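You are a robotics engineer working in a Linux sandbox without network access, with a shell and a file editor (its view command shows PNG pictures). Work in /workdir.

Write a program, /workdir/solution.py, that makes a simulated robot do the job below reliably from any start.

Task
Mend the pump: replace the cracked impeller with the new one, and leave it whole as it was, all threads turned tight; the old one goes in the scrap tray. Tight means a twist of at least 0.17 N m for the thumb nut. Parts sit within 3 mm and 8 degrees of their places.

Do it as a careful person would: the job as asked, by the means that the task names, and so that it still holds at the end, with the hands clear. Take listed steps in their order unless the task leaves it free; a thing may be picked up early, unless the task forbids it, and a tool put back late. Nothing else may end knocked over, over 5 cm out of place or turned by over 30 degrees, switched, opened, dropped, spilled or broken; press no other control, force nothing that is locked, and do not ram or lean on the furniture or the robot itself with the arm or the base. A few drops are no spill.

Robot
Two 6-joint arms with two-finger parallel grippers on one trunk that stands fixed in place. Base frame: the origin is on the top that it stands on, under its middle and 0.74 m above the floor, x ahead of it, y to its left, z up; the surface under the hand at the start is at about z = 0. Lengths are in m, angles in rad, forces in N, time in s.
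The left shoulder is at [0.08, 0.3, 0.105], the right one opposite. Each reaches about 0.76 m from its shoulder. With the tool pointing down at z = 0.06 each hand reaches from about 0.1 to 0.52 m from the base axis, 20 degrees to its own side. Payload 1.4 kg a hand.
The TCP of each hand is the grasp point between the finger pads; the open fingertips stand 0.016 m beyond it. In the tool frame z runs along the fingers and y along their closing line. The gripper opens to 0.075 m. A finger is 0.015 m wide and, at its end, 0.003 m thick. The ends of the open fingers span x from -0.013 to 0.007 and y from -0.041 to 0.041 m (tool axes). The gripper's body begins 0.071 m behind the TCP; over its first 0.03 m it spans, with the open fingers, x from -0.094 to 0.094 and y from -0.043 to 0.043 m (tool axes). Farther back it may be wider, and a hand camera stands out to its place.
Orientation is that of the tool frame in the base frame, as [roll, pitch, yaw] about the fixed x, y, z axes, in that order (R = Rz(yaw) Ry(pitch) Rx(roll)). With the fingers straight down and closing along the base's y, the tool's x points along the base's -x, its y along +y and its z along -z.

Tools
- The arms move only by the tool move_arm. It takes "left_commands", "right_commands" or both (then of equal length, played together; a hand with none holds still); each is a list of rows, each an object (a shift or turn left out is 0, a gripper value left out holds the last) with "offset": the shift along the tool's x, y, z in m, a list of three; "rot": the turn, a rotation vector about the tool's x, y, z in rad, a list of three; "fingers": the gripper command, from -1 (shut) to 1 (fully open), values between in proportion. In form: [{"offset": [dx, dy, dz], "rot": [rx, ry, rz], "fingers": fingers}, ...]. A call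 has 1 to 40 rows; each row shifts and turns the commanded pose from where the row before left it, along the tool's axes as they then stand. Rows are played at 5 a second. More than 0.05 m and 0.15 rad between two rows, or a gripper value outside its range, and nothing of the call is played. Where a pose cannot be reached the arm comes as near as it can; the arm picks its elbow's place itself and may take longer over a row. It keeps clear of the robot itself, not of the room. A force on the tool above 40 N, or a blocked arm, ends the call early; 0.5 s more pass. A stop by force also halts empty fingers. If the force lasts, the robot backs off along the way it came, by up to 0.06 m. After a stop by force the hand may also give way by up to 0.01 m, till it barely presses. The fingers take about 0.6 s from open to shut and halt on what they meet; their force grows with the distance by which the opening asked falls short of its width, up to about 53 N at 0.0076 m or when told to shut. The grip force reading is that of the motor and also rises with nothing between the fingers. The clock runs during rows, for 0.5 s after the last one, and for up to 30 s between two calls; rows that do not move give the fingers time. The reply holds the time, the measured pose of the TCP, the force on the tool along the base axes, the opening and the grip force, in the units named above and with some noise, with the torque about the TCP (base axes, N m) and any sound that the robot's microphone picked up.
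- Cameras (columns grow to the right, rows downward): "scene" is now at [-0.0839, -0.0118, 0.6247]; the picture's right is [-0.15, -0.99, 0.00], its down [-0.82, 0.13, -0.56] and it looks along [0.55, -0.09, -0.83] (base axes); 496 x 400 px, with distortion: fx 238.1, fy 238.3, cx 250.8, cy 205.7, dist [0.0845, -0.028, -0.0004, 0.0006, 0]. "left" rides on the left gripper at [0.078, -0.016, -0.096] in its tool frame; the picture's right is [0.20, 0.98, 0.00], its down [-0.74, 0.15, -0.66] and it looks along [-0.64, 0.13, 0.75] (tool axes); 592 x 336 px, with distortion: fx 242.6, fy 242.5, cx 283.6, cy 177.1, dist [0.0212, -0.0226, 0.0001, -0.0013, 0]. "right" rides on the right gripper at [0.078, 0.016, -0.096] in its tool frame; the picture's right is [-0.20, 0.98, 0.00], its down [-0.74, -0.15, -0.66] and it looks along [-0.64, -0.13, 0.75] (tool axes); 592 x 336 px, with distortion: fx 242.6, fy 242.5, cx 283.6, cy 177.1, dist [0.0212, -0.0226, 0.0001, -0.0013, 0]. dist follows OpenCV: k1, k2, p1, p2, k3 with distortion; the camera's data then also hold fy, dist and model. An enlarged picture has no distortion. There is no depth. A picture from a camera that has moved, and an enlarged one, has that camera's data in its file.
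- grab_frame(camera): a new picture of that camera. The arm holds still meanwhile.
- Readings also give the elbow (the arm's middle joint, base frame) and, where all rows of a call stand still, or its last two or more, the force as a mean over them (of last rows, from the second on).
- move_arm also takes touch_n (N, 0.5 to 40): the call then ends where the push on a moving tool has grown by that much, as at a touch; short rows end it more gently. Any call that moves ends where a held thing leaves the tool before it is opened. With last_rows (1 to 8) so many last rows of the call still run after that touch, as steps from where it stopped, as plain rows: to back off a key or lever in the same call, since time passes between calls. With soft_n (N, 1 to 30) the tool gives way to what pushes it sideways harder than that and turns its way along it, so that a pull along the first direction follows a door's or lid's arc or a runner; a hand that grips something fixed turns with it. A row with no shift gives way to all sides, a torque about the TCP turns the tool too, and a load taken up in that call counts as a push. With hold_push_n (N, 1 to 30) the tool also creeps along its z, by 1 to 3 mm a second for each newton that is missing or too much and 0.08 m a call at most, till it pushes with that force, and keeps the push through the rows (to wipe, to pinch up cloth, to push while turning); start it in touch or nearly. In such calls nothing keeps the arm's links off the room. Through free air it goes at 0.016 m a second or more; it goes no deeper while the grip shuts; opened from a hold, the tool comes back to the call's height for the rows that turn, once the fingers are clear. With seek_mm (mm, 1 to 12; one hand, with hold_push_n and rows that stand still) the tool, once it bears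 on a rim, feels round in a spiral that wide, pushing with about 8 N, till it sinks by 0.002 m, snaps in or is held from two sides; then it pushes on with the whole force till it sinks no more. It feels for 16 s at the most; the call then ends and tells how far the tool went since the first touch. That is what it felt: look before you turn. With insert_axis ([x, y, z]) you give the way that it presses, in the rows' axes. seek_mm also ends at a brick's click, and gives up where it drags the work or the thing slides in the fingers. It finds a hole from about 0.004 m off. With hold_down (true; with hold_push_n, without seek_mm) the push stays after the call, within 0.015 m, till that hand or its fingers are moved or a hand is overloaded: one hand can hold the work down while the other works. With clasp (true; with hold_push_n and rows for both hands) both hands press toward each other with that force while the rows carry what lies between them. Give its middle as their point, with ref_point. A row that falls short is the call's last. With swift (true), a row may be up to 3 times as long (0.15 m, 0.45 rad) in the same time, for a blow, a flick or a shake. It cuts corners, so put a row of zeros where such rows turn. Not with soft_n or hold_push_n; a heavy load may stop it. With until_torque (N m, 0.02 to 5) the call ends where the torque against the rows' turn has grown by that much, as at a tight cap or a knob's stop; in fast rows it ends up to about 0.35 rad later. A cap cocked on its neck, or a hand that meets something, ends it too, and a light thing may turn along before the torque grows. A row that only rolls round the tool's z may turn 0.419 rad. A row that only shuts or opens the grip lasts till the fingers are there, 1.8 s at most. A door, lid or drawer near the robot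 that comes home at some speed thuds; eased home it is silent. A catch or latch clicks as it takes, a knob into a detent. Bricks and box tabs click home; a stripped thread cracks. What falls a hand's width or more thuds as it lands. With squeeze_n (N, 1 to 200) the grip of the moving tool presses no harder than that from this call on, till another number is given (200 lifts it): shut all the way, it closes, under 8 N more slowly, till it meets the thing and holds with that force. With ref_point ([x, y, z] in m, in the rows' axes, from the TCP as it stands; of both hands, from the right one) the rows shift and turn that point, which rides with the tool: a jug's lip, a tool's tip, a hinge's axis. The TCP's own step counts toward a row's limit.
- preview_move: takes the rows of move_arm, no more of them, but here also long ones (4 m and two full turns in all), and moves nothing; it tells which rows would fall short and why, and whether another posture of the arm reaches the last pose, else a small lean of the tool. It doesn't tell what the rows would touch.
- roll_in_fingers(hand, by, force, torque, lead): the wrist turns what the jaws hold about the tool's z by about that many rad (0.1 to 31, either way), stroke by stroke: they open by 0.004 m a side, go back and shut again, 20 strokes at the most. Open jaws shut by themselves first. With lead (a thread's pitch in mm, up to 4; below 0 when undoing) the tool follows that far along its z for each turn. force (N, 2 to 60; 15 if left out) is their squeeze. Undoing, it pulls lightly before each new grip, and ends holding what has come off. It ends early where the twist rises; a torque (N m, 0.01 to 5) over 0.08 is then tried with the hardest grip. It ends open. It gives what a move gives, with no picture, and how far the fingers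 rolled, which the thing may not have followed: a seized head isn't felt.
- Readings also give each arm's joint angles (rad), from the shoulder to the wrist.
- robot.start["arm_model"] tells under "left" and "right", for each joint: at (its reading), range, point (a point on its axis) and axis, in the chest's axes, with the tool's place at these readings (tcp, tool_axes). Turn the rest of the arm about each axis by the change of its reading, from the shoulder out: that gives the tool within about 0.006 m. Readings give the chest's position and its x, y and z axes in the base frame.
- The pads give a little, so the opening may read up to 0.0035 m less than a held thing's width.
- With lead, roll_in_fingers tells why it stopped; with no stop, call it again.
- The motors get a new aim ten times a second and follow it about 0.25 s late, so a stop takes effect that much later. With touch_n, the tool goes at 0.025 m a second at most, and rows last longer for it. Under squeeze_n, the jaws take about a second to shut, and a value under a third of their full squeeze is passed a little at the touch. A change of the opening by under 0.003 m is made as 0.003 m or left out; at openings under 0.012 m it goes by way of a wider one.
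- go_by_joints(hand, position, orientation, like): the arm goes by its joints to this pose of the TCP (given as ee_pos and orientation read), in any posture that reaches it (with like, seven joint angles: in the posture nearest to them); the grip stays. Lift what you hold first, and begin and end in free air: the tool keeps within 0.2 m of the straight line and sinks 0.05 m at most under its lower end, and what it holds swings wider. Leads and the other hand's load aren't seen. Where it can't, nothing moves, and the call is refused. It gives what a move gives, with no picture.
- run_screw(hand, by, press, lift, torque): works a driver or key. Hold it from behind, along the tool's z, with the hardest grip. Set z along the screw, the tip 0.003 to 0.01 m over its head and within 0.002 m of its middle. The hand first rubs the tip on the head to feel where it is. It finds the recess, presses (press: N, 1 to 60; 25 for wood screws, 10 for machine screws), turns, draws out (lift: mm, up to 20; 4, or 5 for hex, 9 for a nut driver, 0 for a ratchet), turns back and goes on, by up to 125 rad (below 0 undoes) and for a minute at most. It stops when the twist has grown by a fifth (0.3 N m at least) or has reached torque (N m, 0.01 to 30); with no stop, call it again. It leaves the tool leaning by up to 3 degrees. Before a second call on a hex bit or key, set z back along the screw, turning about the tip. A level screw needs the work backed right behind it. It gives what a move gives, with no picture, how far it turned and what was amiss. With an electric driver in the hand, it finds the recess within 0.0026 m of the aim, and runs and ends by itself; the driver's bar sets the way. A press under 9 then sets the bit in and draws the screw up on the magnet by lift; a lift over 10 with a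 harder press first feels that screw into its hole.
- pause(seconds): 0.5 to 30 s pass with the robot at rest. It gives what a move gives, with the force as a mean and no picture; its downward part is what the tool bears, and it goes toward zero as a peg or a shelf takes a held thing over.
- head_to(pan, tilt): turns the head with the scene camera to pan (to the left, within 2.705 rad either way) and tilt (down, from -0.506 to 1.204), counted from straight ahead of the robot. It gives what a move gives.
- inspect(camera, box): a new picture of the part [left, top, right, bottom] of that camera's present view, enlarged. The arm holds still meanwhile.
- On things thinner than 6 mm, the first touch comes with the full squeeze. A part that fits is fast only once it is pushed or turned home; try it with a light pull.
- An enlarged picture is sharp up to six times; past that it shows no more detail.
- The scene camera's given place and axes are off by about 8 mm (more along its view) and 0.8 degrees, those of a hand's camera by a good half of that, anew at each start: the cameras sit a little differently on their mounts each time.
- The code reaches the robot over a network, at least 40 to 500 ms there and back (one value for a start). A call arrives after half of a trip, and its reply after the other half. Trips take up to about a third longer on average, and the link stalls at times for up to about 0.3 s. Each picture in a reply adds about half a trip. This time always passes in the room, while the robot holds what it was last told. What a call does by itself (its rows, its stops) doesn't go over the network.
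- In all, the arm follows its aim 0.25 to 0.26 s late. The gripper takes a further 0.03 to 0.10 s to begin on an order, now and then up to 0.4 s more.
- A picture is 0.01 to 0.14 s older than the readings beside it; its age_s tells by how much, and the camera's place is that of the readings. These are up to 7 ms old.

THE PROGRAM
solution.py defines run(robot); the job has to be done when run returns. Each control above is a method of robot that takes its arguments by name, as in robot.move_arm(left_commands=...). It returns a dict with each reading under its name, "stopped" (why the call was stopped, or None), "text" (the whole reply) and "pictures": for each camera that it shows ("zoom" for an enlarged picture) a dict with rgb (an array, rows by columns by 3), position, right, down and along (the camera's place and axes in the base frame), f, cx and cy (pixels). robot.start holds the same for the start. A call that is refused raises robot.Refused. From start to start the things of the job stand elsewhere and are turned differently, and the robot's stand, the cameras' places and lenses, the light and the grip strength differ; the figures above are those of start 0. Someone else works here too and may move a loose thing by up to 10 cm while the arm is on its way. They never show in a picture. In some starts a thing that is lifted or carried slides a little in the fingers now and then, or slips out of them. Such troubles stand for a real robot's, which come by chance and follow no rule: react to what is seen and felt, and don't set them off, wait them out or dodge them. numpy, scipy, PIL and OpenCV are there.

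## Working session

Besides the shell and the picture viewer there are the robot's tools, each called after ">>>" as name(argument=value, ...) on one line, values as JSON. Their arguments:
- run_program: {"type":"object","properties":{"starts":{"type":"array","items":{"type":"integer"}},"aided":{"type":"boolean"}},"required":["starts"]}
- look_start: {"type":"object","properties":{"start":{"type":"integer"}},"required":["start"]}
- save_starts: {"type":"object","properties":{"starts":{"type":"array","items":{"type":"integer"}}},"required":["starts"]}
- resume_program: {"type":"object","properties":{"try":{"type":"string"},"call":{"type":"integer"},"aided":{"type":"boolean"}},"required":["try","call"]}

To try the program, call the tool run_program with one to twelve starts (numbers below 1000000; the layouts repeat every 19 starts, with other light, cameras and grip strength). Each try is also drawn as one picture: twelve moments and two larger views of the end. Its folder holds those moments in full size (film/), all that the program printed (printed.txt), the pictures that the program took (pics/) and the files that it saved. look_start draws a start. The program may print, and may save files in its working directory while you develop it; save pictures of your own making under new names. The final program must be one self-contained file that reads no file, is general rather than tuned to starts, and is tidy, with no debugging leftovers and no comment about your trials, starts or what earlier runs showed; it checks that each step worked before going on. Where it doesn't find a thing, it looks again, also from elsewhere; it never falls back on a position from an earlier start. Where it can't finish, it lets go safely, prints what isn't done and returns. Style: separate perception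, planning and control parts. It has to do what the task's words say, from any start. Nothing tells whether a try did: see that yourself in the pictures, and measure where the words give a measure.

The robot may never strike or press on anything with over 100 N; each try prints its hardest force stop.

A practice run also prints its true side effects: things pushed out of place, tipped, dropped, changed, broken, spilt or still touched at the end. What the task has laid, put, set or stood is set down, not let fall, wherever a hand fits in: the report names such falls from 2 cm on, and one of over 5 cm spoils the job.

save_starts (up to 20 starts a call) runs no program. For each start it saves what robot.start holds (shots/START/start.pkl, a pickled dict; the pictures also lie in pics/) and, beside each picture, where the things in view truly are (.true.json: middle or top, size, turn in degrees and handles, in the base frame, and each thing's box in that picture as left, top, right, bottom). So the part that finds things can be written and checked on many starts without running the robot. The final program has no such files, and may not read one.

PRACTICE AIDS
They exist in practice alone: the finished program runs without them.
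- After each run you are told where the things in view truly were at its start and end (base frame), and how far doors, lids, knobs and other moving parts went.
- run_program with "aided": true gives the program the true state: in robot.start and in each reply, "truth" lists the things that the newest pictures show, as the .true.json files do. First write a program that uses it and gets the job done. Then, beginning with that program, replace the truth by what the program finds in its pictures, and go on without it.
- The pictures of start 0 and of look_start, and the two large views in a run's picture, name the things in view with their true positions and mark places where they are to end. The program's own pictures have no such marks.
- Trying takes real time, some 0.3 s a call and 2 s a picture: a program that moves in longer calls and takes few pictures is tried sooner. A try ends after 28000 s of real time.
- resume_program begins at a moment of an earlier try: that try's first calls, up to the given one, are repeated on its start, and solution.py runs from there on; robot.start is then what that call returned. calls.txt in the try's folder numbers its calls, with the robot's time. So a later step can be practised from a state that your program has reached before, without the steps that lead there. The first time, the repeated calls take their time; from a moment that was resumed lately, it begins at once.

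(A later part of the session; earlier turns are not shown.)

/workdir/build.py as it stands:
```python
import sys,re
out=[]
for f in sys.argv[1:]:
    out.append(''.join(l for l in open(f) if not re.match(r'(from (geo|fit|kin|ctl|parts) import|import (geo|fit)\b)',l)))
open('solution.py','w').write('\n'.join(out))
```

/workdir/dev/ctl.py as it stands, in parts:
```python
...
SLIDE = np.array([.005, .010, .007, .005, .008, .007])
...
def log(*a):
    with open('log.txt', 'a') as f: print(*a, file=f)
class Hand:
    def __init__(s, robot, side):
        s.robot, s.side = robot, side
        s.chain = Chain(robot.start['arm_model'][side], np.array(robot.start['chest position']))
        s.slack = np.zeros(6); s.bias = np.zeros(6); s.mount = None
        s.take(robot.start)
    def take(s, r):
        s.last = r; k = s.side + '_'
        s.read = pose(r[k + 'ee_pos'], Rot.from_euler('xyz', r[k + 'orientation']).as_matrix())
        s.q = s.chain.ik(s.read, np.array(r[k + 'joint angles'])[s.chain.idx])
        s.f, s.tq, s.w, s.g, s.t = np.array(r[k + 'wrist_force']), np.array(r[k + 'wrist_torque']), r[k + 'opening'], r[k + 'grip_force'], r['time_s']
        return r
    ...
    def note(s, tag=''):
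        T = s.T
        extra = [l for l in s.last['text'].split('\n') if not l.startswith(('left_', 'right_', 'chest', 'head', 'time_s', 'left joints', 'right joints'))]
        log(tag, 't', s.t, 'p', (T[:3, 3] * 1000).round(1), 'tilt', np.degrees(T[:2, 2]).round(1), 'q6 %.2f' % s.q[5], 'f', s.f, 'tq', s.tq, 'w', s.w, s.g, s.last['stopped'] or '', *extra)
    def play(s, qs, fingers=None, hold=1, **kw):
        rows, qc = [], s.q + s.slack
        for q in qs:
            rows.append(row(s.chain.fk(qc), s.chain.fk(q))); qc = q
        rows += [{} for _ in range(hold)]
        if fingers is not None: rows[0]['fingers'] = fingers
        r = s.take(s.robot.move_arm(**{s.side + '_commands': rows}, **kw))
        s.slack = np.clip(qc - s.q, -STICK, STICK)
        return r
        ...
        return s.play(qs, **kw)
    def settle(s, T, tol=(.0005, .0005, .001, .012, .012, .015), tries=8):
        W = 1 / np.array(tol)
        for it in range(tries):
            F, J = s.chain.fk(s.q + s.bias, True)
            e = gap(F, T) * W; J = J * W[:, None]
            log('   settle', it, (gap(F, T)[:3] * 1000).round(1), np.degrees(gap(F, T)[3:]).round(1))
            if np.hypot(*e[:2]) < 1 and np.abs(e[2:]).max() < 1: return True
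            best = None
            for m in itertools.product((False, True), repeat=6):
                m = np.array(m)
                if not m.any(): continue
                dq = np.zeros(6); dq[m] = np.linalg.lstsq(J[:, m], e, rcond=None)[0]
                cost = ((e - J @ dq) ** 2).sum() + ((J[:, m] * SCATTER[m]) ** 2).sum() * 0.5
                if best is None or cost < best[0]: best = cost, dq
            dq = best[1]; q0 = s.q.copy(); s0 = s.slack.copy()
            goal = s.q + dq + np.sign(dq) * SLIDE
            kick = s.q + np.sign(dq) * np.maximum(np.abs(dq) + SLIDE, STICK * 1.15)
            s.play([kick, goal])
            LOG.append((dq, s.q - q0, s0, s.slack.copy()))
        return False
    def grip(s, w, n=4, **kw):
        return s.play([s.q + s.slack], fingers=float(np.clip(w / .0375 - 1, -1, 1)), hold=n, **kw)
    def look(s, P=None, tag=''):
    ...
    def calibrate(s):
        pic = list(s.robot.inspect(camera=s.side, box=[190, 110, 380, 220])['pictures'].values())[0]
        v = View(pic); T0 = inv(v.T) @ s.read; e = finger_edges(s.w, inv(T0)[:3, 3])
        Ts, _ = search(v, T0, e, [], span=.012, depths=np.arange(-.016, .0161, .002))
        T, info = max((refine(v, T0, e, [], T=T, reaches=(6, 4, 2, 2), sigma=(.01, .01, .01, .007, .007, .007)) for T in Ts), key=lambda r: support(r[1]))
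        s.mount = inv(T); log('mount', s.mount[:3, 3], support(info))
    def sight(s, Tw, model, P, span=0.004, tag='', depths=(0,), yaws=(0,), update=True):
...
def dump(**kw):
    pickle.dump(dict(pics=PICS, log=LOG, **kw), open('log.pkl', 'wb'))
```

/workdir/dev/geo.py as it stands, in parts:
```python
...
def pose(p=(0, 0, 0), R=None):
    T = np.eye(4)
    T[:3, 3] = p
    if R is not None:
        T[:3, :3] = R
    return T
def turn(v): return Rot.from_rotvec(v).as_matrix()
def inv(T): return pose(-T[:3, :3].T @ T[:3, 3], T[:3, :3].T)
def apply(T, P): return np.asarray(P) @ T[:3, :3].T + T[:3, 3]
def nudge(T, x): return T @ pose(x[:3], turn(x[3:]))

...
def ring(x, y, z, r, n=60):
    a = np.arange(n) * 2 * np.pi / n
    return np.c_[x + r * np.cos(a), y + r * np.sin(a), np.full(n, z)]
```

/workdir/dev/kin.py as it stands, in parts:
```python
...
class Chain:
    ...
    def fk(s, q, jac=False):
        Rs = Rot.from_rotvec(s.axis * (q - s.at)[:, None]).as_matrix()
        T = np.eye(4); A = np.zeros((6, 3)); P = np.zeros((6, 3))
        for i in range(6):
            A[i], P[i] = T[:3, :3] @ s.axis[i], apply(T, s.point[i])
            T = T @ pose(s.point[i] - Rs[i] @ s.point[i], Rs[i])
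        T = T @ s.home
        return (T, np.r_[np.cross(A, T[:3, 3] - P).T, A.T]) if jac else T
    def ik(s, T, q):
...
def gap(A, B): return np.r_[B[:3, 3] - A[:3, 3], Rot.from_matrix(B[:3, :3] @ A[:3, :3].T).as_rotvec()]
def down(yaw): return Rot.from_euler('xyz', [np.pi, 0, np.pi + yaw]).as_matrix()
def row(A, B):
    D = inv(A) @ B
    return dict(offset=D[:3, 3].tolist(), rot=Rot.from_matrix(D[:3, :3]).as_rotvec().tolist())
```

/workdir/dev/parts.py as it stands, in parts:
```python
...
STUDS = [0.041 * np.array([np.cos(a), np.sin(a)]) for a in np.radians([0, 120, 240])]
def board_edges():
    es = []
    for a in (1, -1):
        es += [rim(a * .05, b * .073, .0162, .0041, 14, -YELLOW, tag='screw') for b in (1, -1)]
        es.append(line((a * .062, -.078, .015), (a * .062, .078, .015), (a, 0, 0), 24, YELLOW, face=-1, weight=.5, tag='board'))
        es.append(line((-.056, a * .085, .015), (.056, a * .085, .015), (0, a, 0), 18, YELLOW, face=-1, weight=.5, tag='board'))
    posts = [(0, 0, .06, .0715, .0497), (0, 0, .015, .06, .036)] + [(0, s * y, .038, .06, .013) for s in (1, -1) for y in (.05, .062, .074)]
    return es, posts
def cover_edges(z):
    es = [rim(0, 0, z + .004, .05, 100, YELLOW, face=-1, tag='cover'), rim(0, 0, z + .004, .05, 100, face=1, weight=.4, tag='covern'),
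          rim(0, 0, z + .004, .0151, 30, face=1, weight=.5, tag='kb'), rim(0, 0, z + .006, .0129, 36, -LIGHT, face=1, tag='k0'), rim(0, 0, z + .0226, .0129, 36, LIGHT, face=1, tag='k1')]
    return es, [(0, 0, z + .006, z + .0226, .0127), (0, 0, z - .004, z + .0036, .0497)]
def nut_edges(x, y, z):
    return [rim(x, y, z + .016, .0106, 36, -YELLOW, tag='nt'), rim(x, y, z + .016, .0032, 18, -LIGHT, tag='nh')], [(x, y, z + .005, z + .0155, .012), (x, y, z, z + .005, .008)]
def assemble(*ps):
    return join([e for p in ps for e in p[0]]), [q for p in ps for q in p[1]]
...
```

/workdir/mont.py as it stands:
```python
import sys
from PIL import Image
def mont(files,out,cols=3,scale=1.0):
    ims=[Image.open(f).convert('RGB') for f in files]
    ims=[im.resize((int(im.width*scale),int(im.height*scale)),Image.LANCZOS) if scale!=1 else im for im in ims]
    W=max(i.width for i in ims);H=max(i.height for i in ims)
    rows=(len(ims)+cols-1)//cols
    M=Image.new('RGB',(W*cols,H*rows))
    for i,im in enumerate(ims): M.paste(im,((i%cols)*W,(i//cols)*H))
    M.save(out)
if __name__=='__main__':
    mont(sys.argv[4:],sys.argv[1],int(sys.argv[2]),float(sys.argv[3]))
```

```bash
cd /workdir; d=$(ls -d runs/* | tail -1); cat $d/log.txt | sed "s/'size': [^]]*\], //g; s/'name': //g; s/'thumb nut', //g" | cut -c1-320; python mont.py /tmp/a.png 3 1 $(ls $d/pics/*zoom.png | tail -6)
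```

```text
open t 16.9 p [309.  -83.8  97.9] tilt [-0.2 -0.2] q6 -0.03 f [ 1.   0.5 -0.2] tq [ 0.01  0.01 -0.01] w 0.0318 0.0 
back t 20.0 p [312.  -85.  100.2] tilt [ 0.  -0.2] q6 1.32 f [3.  1.4 0.9] tq [0.01 0.01 0.03] w 0.0318 0.1 
{'centre': [0.309, -0.084, 0.084], 'yaw': -90.0, 'tilt': 0, 'foot_top_z': [0.076, 0.092]}
shut t 21.2 p [312.6 -84.5 100.3] tilt [ 0.1 -0.1] q6 1.33 f [1.9 2.3 0.7] tq [-0.14  0.15 -0.01] w 0.0213 30.5 
break t 22.2 p [312.5 -84.5 100.1] tilt [-0.  -0.3] q6 1.32 f [-3.  -1.4  0.1] tq [ 0.03  0.01 -0.11] w 0.0213 31.2 
break t 23.2 p [312.3 -84.3 100.2] tilt [-0.3 -0.2] q6 1.30 f [-2.6 -0.1 -0.6] tq [-0.09  0.03 -0.08] w 0.0213 30.6 
break t 24.2 p [312.5 -83.9 100.1] tilt [-0.4 -0.3] q6 1.27 f [-3.3 -1.6  0.2] tq [ 0.13 -0.01 -0.09] w 0.0213 30.9 
break t 25.3 p [312.5 -83.9 100.1] tilt [-0.5 -0.3] q6 1.24 f [-1.9 -1.6  1. ] tq [ 0.05 -0.02 -0.1 ] w 0.0213 31.2 
break t 26.3 p [312.8 -84.  100.2] tilt [-0.8 -0.2] q6 1.20 f [-2.2 -1.  -0.4] tq [-0.02  0.07 -0.07] w 0.0213 30.4 
break t 27.3 p [313.  -84.2 100.2] tilt [-0.9 -0.1] q6 1.17 f [-2.3 -0.3 -0.3] tq [-0.07  0.02 -0.07] w 0.0213 31.6 
turn t 32.3 p [307.8 -80.7 101.1] tilt [-0.1  0.9] q6 -1.41 f [2.1 1.4 2.9] tq [ 0.07  0.08 -0.03] w 0.0213 30.9 
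sight roll support 0.80 [-0.7  0.1  0.5] [-0.1 -0.  -0.4]
{'centre': [0.309, -0.084, 0.084], 'yaw': 83.0, 'tilt': 0, 'foot_top_z': [0.076, 0.092]} {'centre': [0.309, -0.084, 0.084], 'yaw': 83.0, 'tilt': 0, 'foot_top_z': [0.076, 0.092]}
open t 33.5 p [306.5 -83.  100.1] tilt [-0.2  0.2] q6 -1.42 f [2.7 2.2 1.2] tq [-0.01  0.04 -0.01] w 0.0324 0.1 
back t 38.8 p [310.5 -86.6  97.9] tilt [ 0.  -0.5] q6 1.31 f [0.1 0.6 0.5] tq [-0.02  0.    0.02] w 0.0324 0.1 
{'centre': [0.309, -0.084, 0.084], 'yaw': 83.0, 'tilt': 0, 'foot_top_z': [0.076, 0.092]}
shut t 40.0 p [312.5 -84.1  97.9] tilt [ 0.5 -0. ] q6 1.31 f [ 2.1  1.2 -0.6] tq [-0.15  0.03 -0.01] w 0.0219 31.7 
turn t 45.2 p [306.7 -80.1  99.4] tilt [-0.5  0.6] q6 -1.40 f [1.  1.5 0.4] tq [ 0.18 -0.07 -0.08] w 0.0219 30.8 
sight roll support 0.78 [ 0.4 -0.1 -0.1] [0.  0.1 0.1]
{'centre': [0.31, -0.084, 0.085], 'yaw': -105.0, 'tilt': 0, 'foot_top_z': [0.077, 0.093]} {'centre': [0.31, -0.084, 0.085], 'yaw': -105.0, 'tilt': 0, 'foot_top_z': [0.077, 0.093]}
open t 46.2 p [308.9 -81.1  99.8] tilt [-0.5  0.2] q6 -1.41 f [1.3 1.5 0.4] tq [ 0.04  0.04 -0.06] w 0.0318 0.1 
back t 51.4 p [310.9 -84.3 100.3] tilt [ 0.1 -0.7] q6 1.32 f [2.4 2.2 0.8] tq [0.02 0.   0.03] w 0.0318 0.0 
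{'centre': [0.309, -0.084, 0.085], 'yaw': -105.0, 'tilt': 0, 'foot_top_z': [0.077, 0.093]}
shut t 52.9 p [311.8 -83.7 100.2] tilt [ 0.5 -0.2] q6 1.32 f [0.1 1.5 0.7] tq [-0.11  0.07  0.02] w 0.0219 25.6 
turn t 58.1 p [308.4 -81.8 101.1] tilt [-0.1  0.5] q6 -1.42 f [1.4 2.5 1.7] tq [ 0.04 -0.05 -0.04] w 0.0219 31.3 
sight roll support 0.80 [-0.4  0.2  0.2] [ 0. -0. -0.]
{'centre': [0.31, -0.084, 0.085], 'yaw': 65.0, 'tilt': 0, 'foot_top_z': [0.077, 0.093]} {'centre': [0.31, -0.084, 0.085], 'yaw': 65.0, 'tilt': 0, 'foot_top_z': [0.077, 0.093]}
open t 59.3 p [307.5 -84.4 100.1] tilt [ 0.2 -0.1] q6 -1.42 f [ 0.3 -0.2  0.1] tq [ 0.02  0.03 -0.03] w 0.0318 0.0 
back t 64.5 p [309.4 -85.9  97.9] tilt [ 0.2 -0.7] q6 1.32 f [1.7 1.6 0.8] tq [ 0.02  0.03 -0.01] w 0.0318 0.1 
{'centre': [0.309, -0.084, 0.085], 'yaw': 65.0, 'tilt': 0, 'foot_top_z': [0.077, 0.093]}
shut t 65.7 p [311.9 -83.8  97.9] tilt [ 0.7 -0.2] q6 1.32 f [1.2 1.5 0.3] tq [-0.01 -0.02  0.02] w 0.0213 30.3 
turn t 68.6 p [307.2 -81.1  99.2] tilt [-0.7  0.6] q6 -1.42 f [-1.   0.6  0.3] tq [ 0.12 -0.11 -0.06] w 0.0213 30.8 
sight roll support 0.78 [ 0.3  0.2 -0.3] [ 0.1 -0.1  0.1]
{'centre': [0.31, -0.084, 0.086], 'yaw': -126.0, 'tilt': 0, 'foot_top_z': [0.078, 0.094]} {'centre': [0.31, -0.084, 0.086], 'yaw': -126.0, 'tilt': 0, 'foot_top_z': [0.078, 0.094]}
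open t 69.8 p [309.  -83.3  98.4] tilt [ 0.1 -0. ] q6 -1.42 f [0.8 0.2 0.9] tq [ 0.03  0.04 -0.04] w 0.0324 0.0 
back t 72.9 p [310.7 -85.6 100. ] tilt [ 0.2 -0.8] q6 1.32 f [1.2 1.1 1.1] tq [-0.02  0.06  0.06] w 0.0324 0.0 
{'centre': [0.309, -0.084, 0.086], 'yaw': -126.0, 'tilt': 0, 'foot_top_z': [0.078, 0.094]}
shut t 74.1 p [312.6 -84.9 100.1] tilt [ 0.8 -0.4] q6 1.33 f [ 1.7  1.4 -0.3] tq [ 0.08 -0.08  0.01] w 0.0219 25.9 
turn t 77.1 p [307.5 -80.1 101.6] tilt [-0.8  0.5] q6 -1.41 f [1.1 1.7 1.5] tq [ 0.22 -0.06 -0.08] w 0.0216 30.9 
sight roll support 0.79 [-0.5  0.   0.1] [-0.   0.1 -0.1]
{'centre': [0.31, -0.083, 0.086], 'yaw': 48.0, 'tilt': 0, 'foot_top_z': [0.078, 0.094]} {'centre': [0.31, -0.083, 0.086], 'yaw': 48.0, 'tilt': 0, 'foot_top_z': [0.078, 0.094]}
open t 78.3 p [308.7 -82.8 100.6] tilt [-0.1 -0.4] q6 -1.42 f [ 0.7  0.7 -0.4] tq [ 0.06  0.05 -0.04] w 0.0315 0.1 
back t 81.4 p [311.1 -86.9  99.2] tilt [ 0.2 -0.9] q6 1.31 f [3.1 1.5 0.3] tq [-0.07 -0.01  0.01] w 0.0315 0.1 
{'centre': [0.309, -0.084, 0.086], 'yaw': 47.0, 'tilt': 0, 'foot_top_z': [0.078, 0.094]}
shut t 82.6 p [313.2 -85.1  99.2] tilt [ 0.7 -0.5] q6 1.32 f [1.6 1.6 0.8] tq [-0.02  0.01  0.06] w 0.0219 31.5 
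turn t 85.4 p [306.6 -79.6 100.6] tilt [-0.8  0.8] q6 -1.41 f [1.9 2.4 2.1] tq [ 0.05  0.01 -0.1 ] w 0.0219 31.7 
sight roll support 0.80 [-0.4  0.3 -0. ] [0.  0.  0.1]
{'centre': [0.31, -0.084, 0.087], 'yaw': -141.0, 'tilt': 0, 'foot_top_z': [0.079, 0.095]} {'centre': [0.31, -0.084, 0.087], 'yaw': -141.0, 'tilt': 0, 'foot_top_z': [0.079, 0.095]}
open t 86.6 p [308.4 -82.4 100.4] tilt [ 0. -0.] q6 -1.41 f [ 1.1  3.1 -0.1] tq [ 0.03  0.02 -0.02] w 0.0318 0.1 
back t 89.6 p [311.4 -86.3 101.8] tilt [ 0.4 -1.1] q6 1.32 f [2.  2.8 0.9] tq [0.03 0.03 0.05] w 0.0318 0.0 
{'centre': [0.309, -0.084, 0.087], 'yaw': -141.0, 'tilt': 0, 'foot_top_z': [0.079, 0.095]}
shut t 90.9 p [313.4 -84.7 101.3] tilt [ 0.9 -0.5] q6 1.33 f [2.9 2.  0.9] tq [ 0.02 -0.07 -0.01] w 0.0216 31.4 
turn t 93.9 p [305.9 -78.6 102.4] tilt [-0.9  1.1] q6 -1.40 f [0.7 2.2 1.8] tq [ 0.12 -0.01 -0.05] w 0.0213 31.0 
sight roll support 0.79 [-0.2 -0.1 -0. ] [-0.  0. -0.]
{'centre': [0.31, -0.084, 0.087], 'yaw': 28.0, 'tilt': 0, 'foot_top_z': [0.079, 0.095]} {'centre': [0.31, -0.084, 0.087], 'yaw': 28.0, 'tilt': 0, 'foot_top_z': [0.079, 0.095]}
open t 95.1 p [307.9 -82.3 102.2] tilt [ 0.1 -0. ] q6 -1.41 f [2.  2.2 1.1] tq [-0.01  0.05 -0.02] w 0.0324 0.1 
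back t 98.1 p [312.8 -85.2 102. ] tilt [ 0.7 -0.7] q6 1.32 f [1.  1.8 1.6] tq [0.   0.03 0.03] w 0.0324 0.0 
{'centre': [0.309, -0.084, 0.087], 'yaw': 28.0, 'tilt': 0, 'foot_top_z': [0.079, 0.095]}
shut t 99.3 p [313.  -84.7 102.1] tilt [ 0.8 -0.8] q6 1.32 f [2.  1.1 1.3] tq [ 0.03 -0.01  0.05] w 0.0213 30.7 
turn t 102.1 p [305.4 -78.7 103.5] tilt [-0.5  1.2] q6 -1.41 f [1.1 3.1 3.2] tq [ 0.03  0.05 -0.03] w 0.0213 30.5 
sight roll support 0.81 [ 0.4 -0.2  0.1] [-0.1 -0.  -0.2]
{'centre': [0.309, -0.084, 0.088], 'yaw': -159.0, 'tilt': 0, 'foot_top_z': [0.08, 0.096]} {'centre': [0.309, -0.084, 0.088], 'yaw': -159.0, 'tilt': 0, 'foot_top_z': [0.08, 0.096]}
open t 103.3 p [307.5 -82.9 102.1] tilt [0.1 0. ] q6 -1.42 f [0.3 2.  0.2] tq [ 0.01  0.05 -0.04] w 0.0324 0.1 
back t 106.3 p [312.7 -84.9 103.2] tilt [ 0.7 -0.9] q6 1.31 f [ 0.3  0.4 -0.6] tq [-0.03  0.02  0.07] w 0.0324 0.0 
{'centre': [0.309, -0.084, 0.088], 'yaw': -159.0, 'tilt': 0, 'foot_top_z': [0.08, 0.096]}
```

```bash
cd /workdir
cat > dev/t2.py <<'E'
import sys; sys.path.insert(0,'dev')
from ctl import *
np.set_printoptions(precision=2)
st=pickle.load(open('shots/0/start.pkl','rb')); ch=Chain(st['arm_model']['right'],np.array(st['chest position']))
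Tp=pose([.33,-.048,0])
A=pickle.load(open('runs/008_start0/log.pkl','rb')); mount=A['mount']
D=[]
lg=pickle.load(open('runs/005_start0/log.pkl','rb'))
for l,Tc in zip([l for l in lg if l['tag']=='pump'],pickle.load(open('/tmp/T1.pkl','rb'))):
    D.append((ch.ik(pose(l['p'],l['R']),l['q']),Tp@inv(Tc)@inv(mount)))
for p in A['pics']:
    if 'fit' in p and p['tag'] in('first','over','down'): D.append((p['q'],Tp@inv(p['fit'])@inv(mount)))
for q,T in D: print(q,(ch.ik(T,q)-q)*1000)
for name,n in (('delta',6),('+pump',8),('+tool',14)):
    def res(x):
        x=np.r_[x,np.zeros(14-n)]
        return np.concatenate([gap(nudge(ch.fk(q+x[:6]),x[8:14]),pose([x[6],x[7],0])@T)*[1e3,1e3,1e3,150,150,150] for q,T in D]+[x[:6]*5,x[6:8]*300,x[8:11]*100,x[11:]*50])
    s=least_squares(res,np.zeros(n));print(name,s.x*1000);print(s.fun[:6*len(D)].reshape(-1,6)*[1,1,1,.38,.38,.38])
E
python dev/t2.py; d=runs/009_start0; python mont.py /tmp/a.png 3 1 $(ls $d/pics/*zoom.png | tail -3)
```

```text
[0.69 0.42 1.3  1.42 1.57 1.14] [ 19.24 -16.7   22.2  -31.01  27.56   1.97]
[0.73 0.47 1.22 1.44 1.57 0.37] [ 20.62 -13.12  18.75 -30.97  29.06   4.87]
[ 0.78  0.49  1.22  1.45  1.57 -0.38] [ 22.77 -11.76  19.93 -31.16  30.03   6.46]
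[ 0.81  0.42  1.31  1.42  1.57 -1.14] [ 25.96 -10.98  20.12 -29.01  30.75   5.16]
[ 0.82  0.34  1.41  1.39  1.57 -1.84] [ 30.9  -15.65  21.01 -29.83  32.61  10.97]
[ 0.75  0.49  1.19  1.47  1.56 -0.  ] [ 20.18 -10.73  16.86 -29.59  25.58   1.45]
[ 0.7   0.41  1.35  1.41  1.55 -0.03] [ 25.42 -11.79  16.31 -30.53  26.81   2.68]
[ 0.69  0.42  1.43  1.33  1.54 -0.04] [ 26.44 -14.02  19.02 -32.    28.12   4.11]
delta [ 23.62 -12.98  19.02 -30.41  28.39   4.15]
[[ 0.54 -1.5   0.53  0.07 -0.02 -0.12]
 [ 0.95 -0.68  0.08  0.01 -0.07 -0.21]
 [ 0.31 -0.37 -0.6  -0.12 -0.01 -0.18]
 [-0.67 -0.02 -0.83 -0.28  0.07  0.07]
 [-1.86  0.85  0.6  -0.14 -0.18  0.02]
 [ 0.81 -0.4  -0.27  0.08  0.15 -0.04]
 [-0.02  1.04  0.18  0.13 -0.01  0.19]
 [-0.34  0.99  0.25  0.11 -0.1   0.16]]
+pump [ 20.55  -5.31   8.05 -27.19  28.32   1.2    2.11   0.42]
[[ 0.53 -1.39  0.51  0.07 -0.02 -0.12]
 [ 0.98 -0.56  0.16  0.01 -0.07 -0.21]
 [ 0.36 -0.35 -0.49 -0.12 -0.02 -0.17]
 [-0.63 -0.15 -0.86 -0.28  0.07  0.08]
 [-1.83  0.61  0.43 -0.14 -0.18  0.03]
 [ 0.87 -0.31 -0.16  0.07  0.15 -0.03]
 [-0.05  1.09  0.15  0.12 -0.01  0.19]
 [-0.43  1.01  0.22  0.1  -0.1   0.17]]
+tool [ 20.63 -15.42   4.51 -14.55  29.55   1.32   1.16  -0.79  -1.28  -0.14   4.52  -1.92   1.24   0.04]
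[[ 0.12 -0.12  0.55 -0.04  0.05 -0.12]
 [ 0.35 -0.23  0.06 -0.05 -0.08 -0.2 ]
 [ 0.28 -0.7  -0.62 -0.09 -0.05 -0.17]
 [ 0.19 -0.61 -0.85 -0.17  0.09  0.09]
 [-0.33  0.67  0.6  -0.01 -0.08  0.04]
 [ 0.53 -0.35 -0.27  0.05  0.11 -0.03]
 [-0.33  0.85  0.23  0.11 -0.05  0.2 ]
 [-0.9   0.56  0.3   0.09 -0.14  0.17]]
```

View /tmp/a.png

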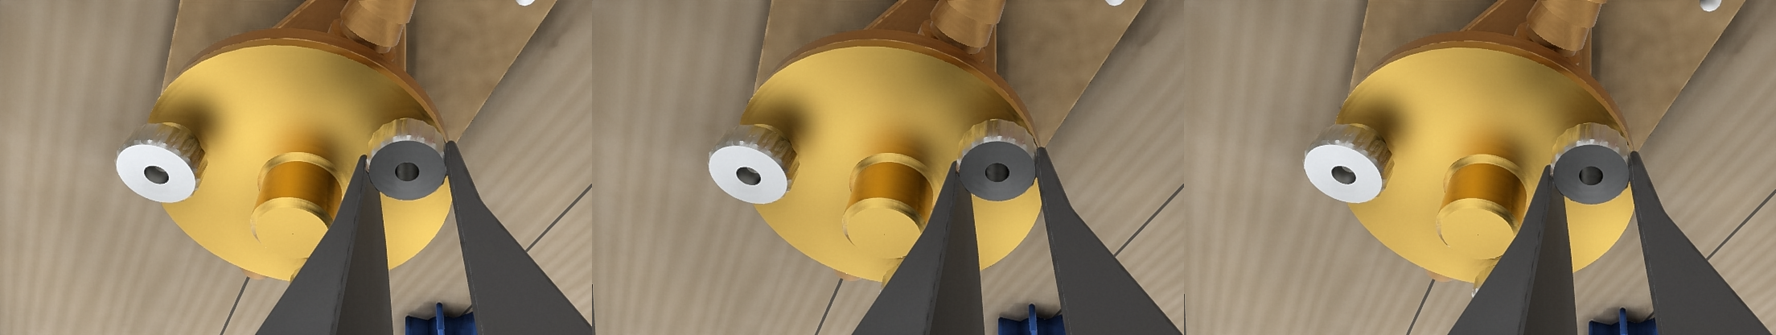

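```bash
cd /workdir
python - <<'E'
s=open('dev/ctl.py').read()
a=s.index('    def play(');b=s.index('    def settle(')
s=s[:a]+'''    def sync(s):
        T = s.read
        s.take(s.robot.go_by_joints(hand=s.side, position=T[:3, 3].tolist(), orientation=Rot.from_matrix(T[:3, :3]).as_euler('xyz').tolist()))
        s.qc = s.chain.ik(T, s.q)
    @property
    def slack(s): return s.qc - s.q
    def play(s, qs, fingers=None, hold=1, **kw):
        rows, qc = [], s.qc
        for q in qs:
            if np.isscalar(q): rows.append(dict(fingers=float(np.clip(q / .0375 - 1, -1, 1)))); continue
            q = np.clip(q, s.chain.lo + .004, s.chain.hi - .004)
            rows.append(row(s.chain.fk(qc), s.chain.fk(q))); qc = q
        rows += [{} for _ in range(hold)]
        if fingers is not None: rows[0]['fingers'] = fingers
        r = s.take(s.robot.move_arm(**{s.side + '_commands': rows}, **kw))
        s.qc = qc
        return r
    def path(s, A, T, step=0.02, rstep=0.12, q=None):
        d = gap(A, T)
        n = int(max(1, np.ceil(np.linalg.norm(d[:3]) / step), np.ceil(np.linalg.norm(d[3:]) / rstep)))
        qs = [s.chain.ik(A, s.q + s.bias if q is None else q)]
        for i in range(1, n + 1):
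            qs.append(s.chain.ik(pose(A[:3, 3] + d[:3] * i / n, turn(d[3:] * i / n) @ A[:3, :3]), qs[-1]))
        qs = np.array(qs); dq = np.diff(qs, axis=0)
        return list(qs[1:] - s.bias + np.clip(dq / 0.003, -1, 1) * SLIDE)
    def move(s, T, step=0.02, rstep=0.12, **kw):
        return s.play(s.path(s.T, T, step, rstep), **kw)
'''+s[b:]
s=s.replace("s.slack = np.zeros(6); s.bias","s.bias").replace("        s.take(robot.start)\n","        s.take(robot.start); s.qc = s.q.copy()\n")
s=s.replace("""        return s.play([s.q + s.slack], fingers=float(np.clip(w / .0375 - 1, -1, 1)), hold=n, **kw)""","        return s.play([float(w)], hold=n, **kw)").replace("def grip(s, w, n=4,","def grip(s, w, n=0,")
s=s.replace("'q6 %.2f' % s.q[5],","'q6 %.2f' % s.q[5], 'sl', (s.slack * 1000).round().astype(int),")
s+='''
class Counted:
    def __init__(s, robot, n=0): s.robot, s.n, s.start, s.Refused = robot, n, robot.start, robot.Refused
    def __getattr__(s, k):
        def f(**kw):
            s.n += 1
            return getattr(s.robot, k)(**kw)
        return f
def save(name, robot, *hands, **kw):
    pickle.dump(dict(n=robot.n, hands=[{k: v for k, v in h.__dict__.items() if k not in ('robot', 'chain', 'last')} for h in hands], model=robot.start['arm_model'], **kw), open('ck_%s.pkl' % name, 'wb'))
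    log('checkpoint', name, robot.n)
def restore(path, robot):
    d = pickle.load(open('/workdir/runs/' + path, 'rb'))
    robot.start['arm_model'] = d['model']; robot = Counted(robot, d['n']); hs = []
    for st in d['hands']:
        h = Hand.__new__(Hand); h.__dict__.update(st); h.robot = robot; h.last = robot.start
        h.chain = Chain(d['model'][h.side], np.array([0, 0, .105])); hs.append(h)
    return robot, hs, d
'''
s=s.replace("np.array(robot.start['chest position']))","np.array([0, 0, .105]))")
open('dev/ctl.py','w').write(s)
E
cat > /tmp/e.py <<'E'
def run(robot):
  robot = Counted(robot)
  try:
    tr = {t['name']: t for t in robot.start['truth']}
    Tp = pose(tr['pump cover']['centre'][:2] + [0])
    h = Hand(robot, 'right')
    h.calibrate()
    closed = assemble(board_edges(), cover_edges(.072), *[nut_edges(*n, .076) for n in STUDS])
    box = np.vstack([ring(0, 0, .07, .06, 12), ring(0, 0, .1, .05, 12)])
    R = down(0.75)
    h.move(pose([0.3, -0.25, 0.15], down(0.2))); h.note('pre'); h.sync(); h.note('sync')
    h.move(pose(Tp[:3, 3] + [0, 0, .135] + .02 * R[:, 0], R)); h.note()
    h.sight(Tp, closed, box, span=.02, depths=(-.012, -.006, 0, .006, .012), tag='first')
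    N = apply(Tp, np.r_[STUDS[2], 0])
    y0, y1 = .7 - 1.85, .7 + 1.85
    h.move(pose(N + [0, 0, .118], down(y0)), fingers=-.1); h.note()
    h.sight(Tp, closed, box, tag='over')
    h.settle(pose(N + [0, 0, .118], down(y0)))
    z = .0995
    h.move(pose(N + [0, 0, z], down(y0)), step=.007); h.note('down')
    h.grip(0, squeeze_n=30); h.note('grip')
    save('gripped', robot, h)
    for k in range(5):
        h.play([h.qc - np.array([0,0,0,0,0,.012])], hold=4); h.note('break'); log(h.last.get('right_mean force'))
    rest = assemble(board_edges(), cover_edges(.072), *[nut_edges(*n, .076) for n in STUDS[:2]])
    h.move(pose(N + [0, 0, z], down(y1)), rstep=.42, swift=True); h.note('turn')
    h.sight(Tp, rest, box, tag='end')
    corr = np.zeros(3)
    def nut():
        t = [t for t in h.last['truth'] if 'nut' in t['name']][-1]; return t['centre'], t['yaw'], t['tilt']
    for i in range(22):
        off = h.T[:3, :3].T @ (N + [0, 0, z] - h.T[:3, 3]); log('nut in tool', (off * 1000).round(1), nut())
        corr[0] += 0.5 * off[0]
        z += .00059
        A = pose(N + [0, 0, z], down(y1)); M = pose(N + [0, 0, z], down(.7)) @ pose(corr / 2); B = pose(N + [0, 0, z], down(y0)) @ pose(corr)
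        E = pose(N + [0, 0, z + .0005], down(y1))
        qs = [.033] + h.path(A, M, rstep=.42) + h.path(M, B, rstep=.42) + [0.] + h.path(B, M, rstep=.42) + h.path(M, E, rstep=.42)
        h.play(qs, swift=True, hold=0); h.note('stroke %d' % i)
        if i >= 5:
            z0 = h.T[2, 3]
            h.move(pose([0, 0, .008]) @ h.T, hold=0); h.note('  pull')
            if h.T[2, 3] - z0 > .004: break
    save('free', robot, h)
    log(nut())
    h.sight(Tp, rest, box, tag='free')
    h.move(pose([0, 0, .012]) @ h.T); h.note('up')
    h.sight(Tp, rest, box, tag='free')
    h.look(apply(h.T, ring(0,0,.02,.025)), tag='nut')
  finally:
    dump(bias=h.bias, mount=h.mount)
E
python build.py dev/geo.py dev/kin.py dev/fit.py dev/parts.py dev/ctl.py /tmp/e.py
```

```text
(no output)
```

>>> run_program(starts=[0], aided=true)

```text
start 0: the program crashed; ended at 27 s after 19 calls; force stops 0; side effects: ip nut2 is still touched; picture: runs/010_start0/film.png
truly, at the start (base frame, m): new impeller middle [0.19, 0.096, 0.019], turned 63.0 degrees; pump cover middle [0.33, -0.048, 0.085], turned -90.0 degrees; thumb nut middle [0.371, -0.048, 0.084], turned -90.0 degrees; thumb nut middle [0.309, -0.012, 0.084], turned -90.0 degrees; thumb nut middle [0.31, -0.084, 0.084], turned -90.0 degrees; scrap top [0.282, -0.261, 0.004], turned -67.0 degrees; scrap tray middle [0.282, -0.261, 0.014], turned -67.0 degrees; pump leaflet middle [0.601, -0.173, 0.133], turned -90.0 degrees
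truly, at the end (base frame, m): new impeller middle [0.19, 0.096, 0.019], turned 63.0 degrees; pump cover middle [0.33, -0.048, 0.085], turned -90.0 degrees; thumb nut middle [0.371, -0.048, 0.084], turned -90.0 degrees; thumb nut middle [0.309, -0.012, 0.084], turned -90.0 degrees; thumb nut middle [0.309, -0.084, 0.084], turned -94.0 degrees; scrap top [0.282, -0.261, 0.004], turned -67.0 degrees; scrap tray middle [0.282, -0.261, 0.014], turned -67.0 degrees; pump leaflet middle [0.601, -0.173, 0.133], turned -90.0 degrees
Traceback (most recent call last):
  File "solution.py", line 402, in run
    h.play(qs, swift=True, hold=0); h.note('stroke %d' % i)
    ~~~~~~^^^^^^^^^^^^^^^^^^^^^^^^
  File "solution.py", line 282, in play
    r = s.take(s.robot.move_arm(**{s.side + '_commands': rows}, **kw))
               ~~~~~~~~~~~~~~~~^^^^^^^^^^^^^^^^^^^^^^^^^^^^^^^^^^^^^^
  File "solution.py", line 352, in f
    return getattr(s.robot, k)(**kw)
           ~~~~~~~~~~~~~~~~~~~^^^^^^
Refused: row 7 steps farther than a row can; nothing moved
```

```bash
cd /workdir; d=$(ls -d runs/* | tail -1); cat $d/log.txt | cut -c1-220; python mont.py /tmp/a.png 3 1 $(ls $d/pics/*zoom.png | tail -3)
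```

```text
mount [ 0.0875  0.018  -0.1029] 0.8770491803278688
pre t 2.5 p [ 298.9 -251.2  149.5] tilt [-0.2 -0. ] q6 0.00 sl [ 9 -8  2  5  5 11] f [2.3 0.4 1.5] tq [0.01 0.   0.04] w 0.075 0.1 
sync t 3.3 p [ 299.2 -251.3  149.4] tilt [-0.2 -0. ] q6 0.00 sl [ 1 -1  1  0  0  0] f [ 0.3  1.  -0.5] tq [-0.02 -0.01 -0.02] w 0.075 0.0 
 t 6.2 p [314.  -62.2 132.9] tilt [-0.2  0.2] q6 -0.00 sl [  6  18 -27  17   6  -4] f [-2.2 -2.3 -1.8] tq [ 0.07  0.02 -0.03] w 0.075 0.1 
sight first support 0.79 [ 0.3  4.5 -1.1] [-0.2 -2.1  0.9]
 t 10.7 p [310.3 -83.4 117.4] tilt [-0.1  0. ] q6 1.72 sl [ -3 -14  10  -5  -5  11] f [1.5 1.1 1. ] tq [-0.07  0.02  0.05] w 0.0333 0.0 
sight over support 0.74 [-1.7 -0.2  1.9] [0.3 0.  0.3]
   settle 0 [ 0.9  0.2 -1.3] [-0.3 -0.1 -0.4]
   settle 1 [-0.1  1.  -0.1] [0.1 0.1 0.1]
   settle 2 [ 0.5  0.1 -0.4] [-0.2 -0.2  0.3]
down t 14.8 p [308.7 -83.1  98.2] tilt [-0.1 -0.1] q6 1.74 sl [-2  7  3 -2  3 -5] f [-0.3 -0.4  1.3] tq [0.   0.   0.02] w 0.0333 0.0 
grip t 16.2 p [309.3 -83.1  97.2] tilt [-0.   0.1] q6 1.74 sl [ 0  8 -2  5  5 -5] f [-0.4  0.3  1.7] tq [-0.04 -0.06 -0.03] w 0.0219 26.6 
checkpoint gripped 11
break t 17.8 p [309.1 -83.1  97.2] tilt [-0.   0.1] q6 1.73 sl [  0   8  -2   5   5 -14] f [-0.7 -0.8  0.3] tq [-0.04  0.01 -0.03] w 0.0219 26.0 
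[-1.28, -0.72, 0.41]
break t 19.4 p [309.1 -83.2  97.2] tilt [-0.   0.1] q6 1.73 sl [  0   7  -1   4   5 -22] f [-1.1 -0.8  0.2] tq [-0.02  0.09 -0.11] w 0.0219 26.3 
[-1.54, -0.27, 0.0]
break t 21.1 p [309.3 -83.5  97.2] tilt [0.1 0.1] q6 1.72 sl [  1   7  -1   6   4 -22] f [0.2 0.7 0.3] tq [-0.07  0.12 -0.12] w 0.0219 26.2 
[-0.57, 0.0, 0.24]
break t 22.7 p [309.2 -83.4  97.2] tilt [0.2 0.1] q6 1.71 sl [  0   7   0   8   4 -23] f [-0.1 -0.2  1.2] tq [-0.11  0.17 -0.1 ] w 0.0219 25.9 
[-0.01, 0.34, 0.67]
break t 24.3 p [308.9 -83.1  97.2] tilt [0.3 0.2] q6 1.70 sl [ -1   8  -2  11   3 -26] f [0.7 0.6 2. ] tq [-0.15  0.14 -0.11] w 0.0219 25.7 
[0.2, 0.56, 0.91]
turn t 26.5 p [303.3 -76.4  96.1] tilt [  8.3 -12.4] q6 2.08 sl [  92   16   -8  -46 -264  -23] f [  8.3 -16.6   0. ] tq [-0.02  0.19 -0.04] w 0.0222 28.2 
sight end support 0.72 [ 4.3 -3.3  0.1] [-0.8 -0.7 -0.9]
nut in tool [-4.8  1.3 -2. ] ([0.309, -0.084, 0.084], -94.0, 0)
```

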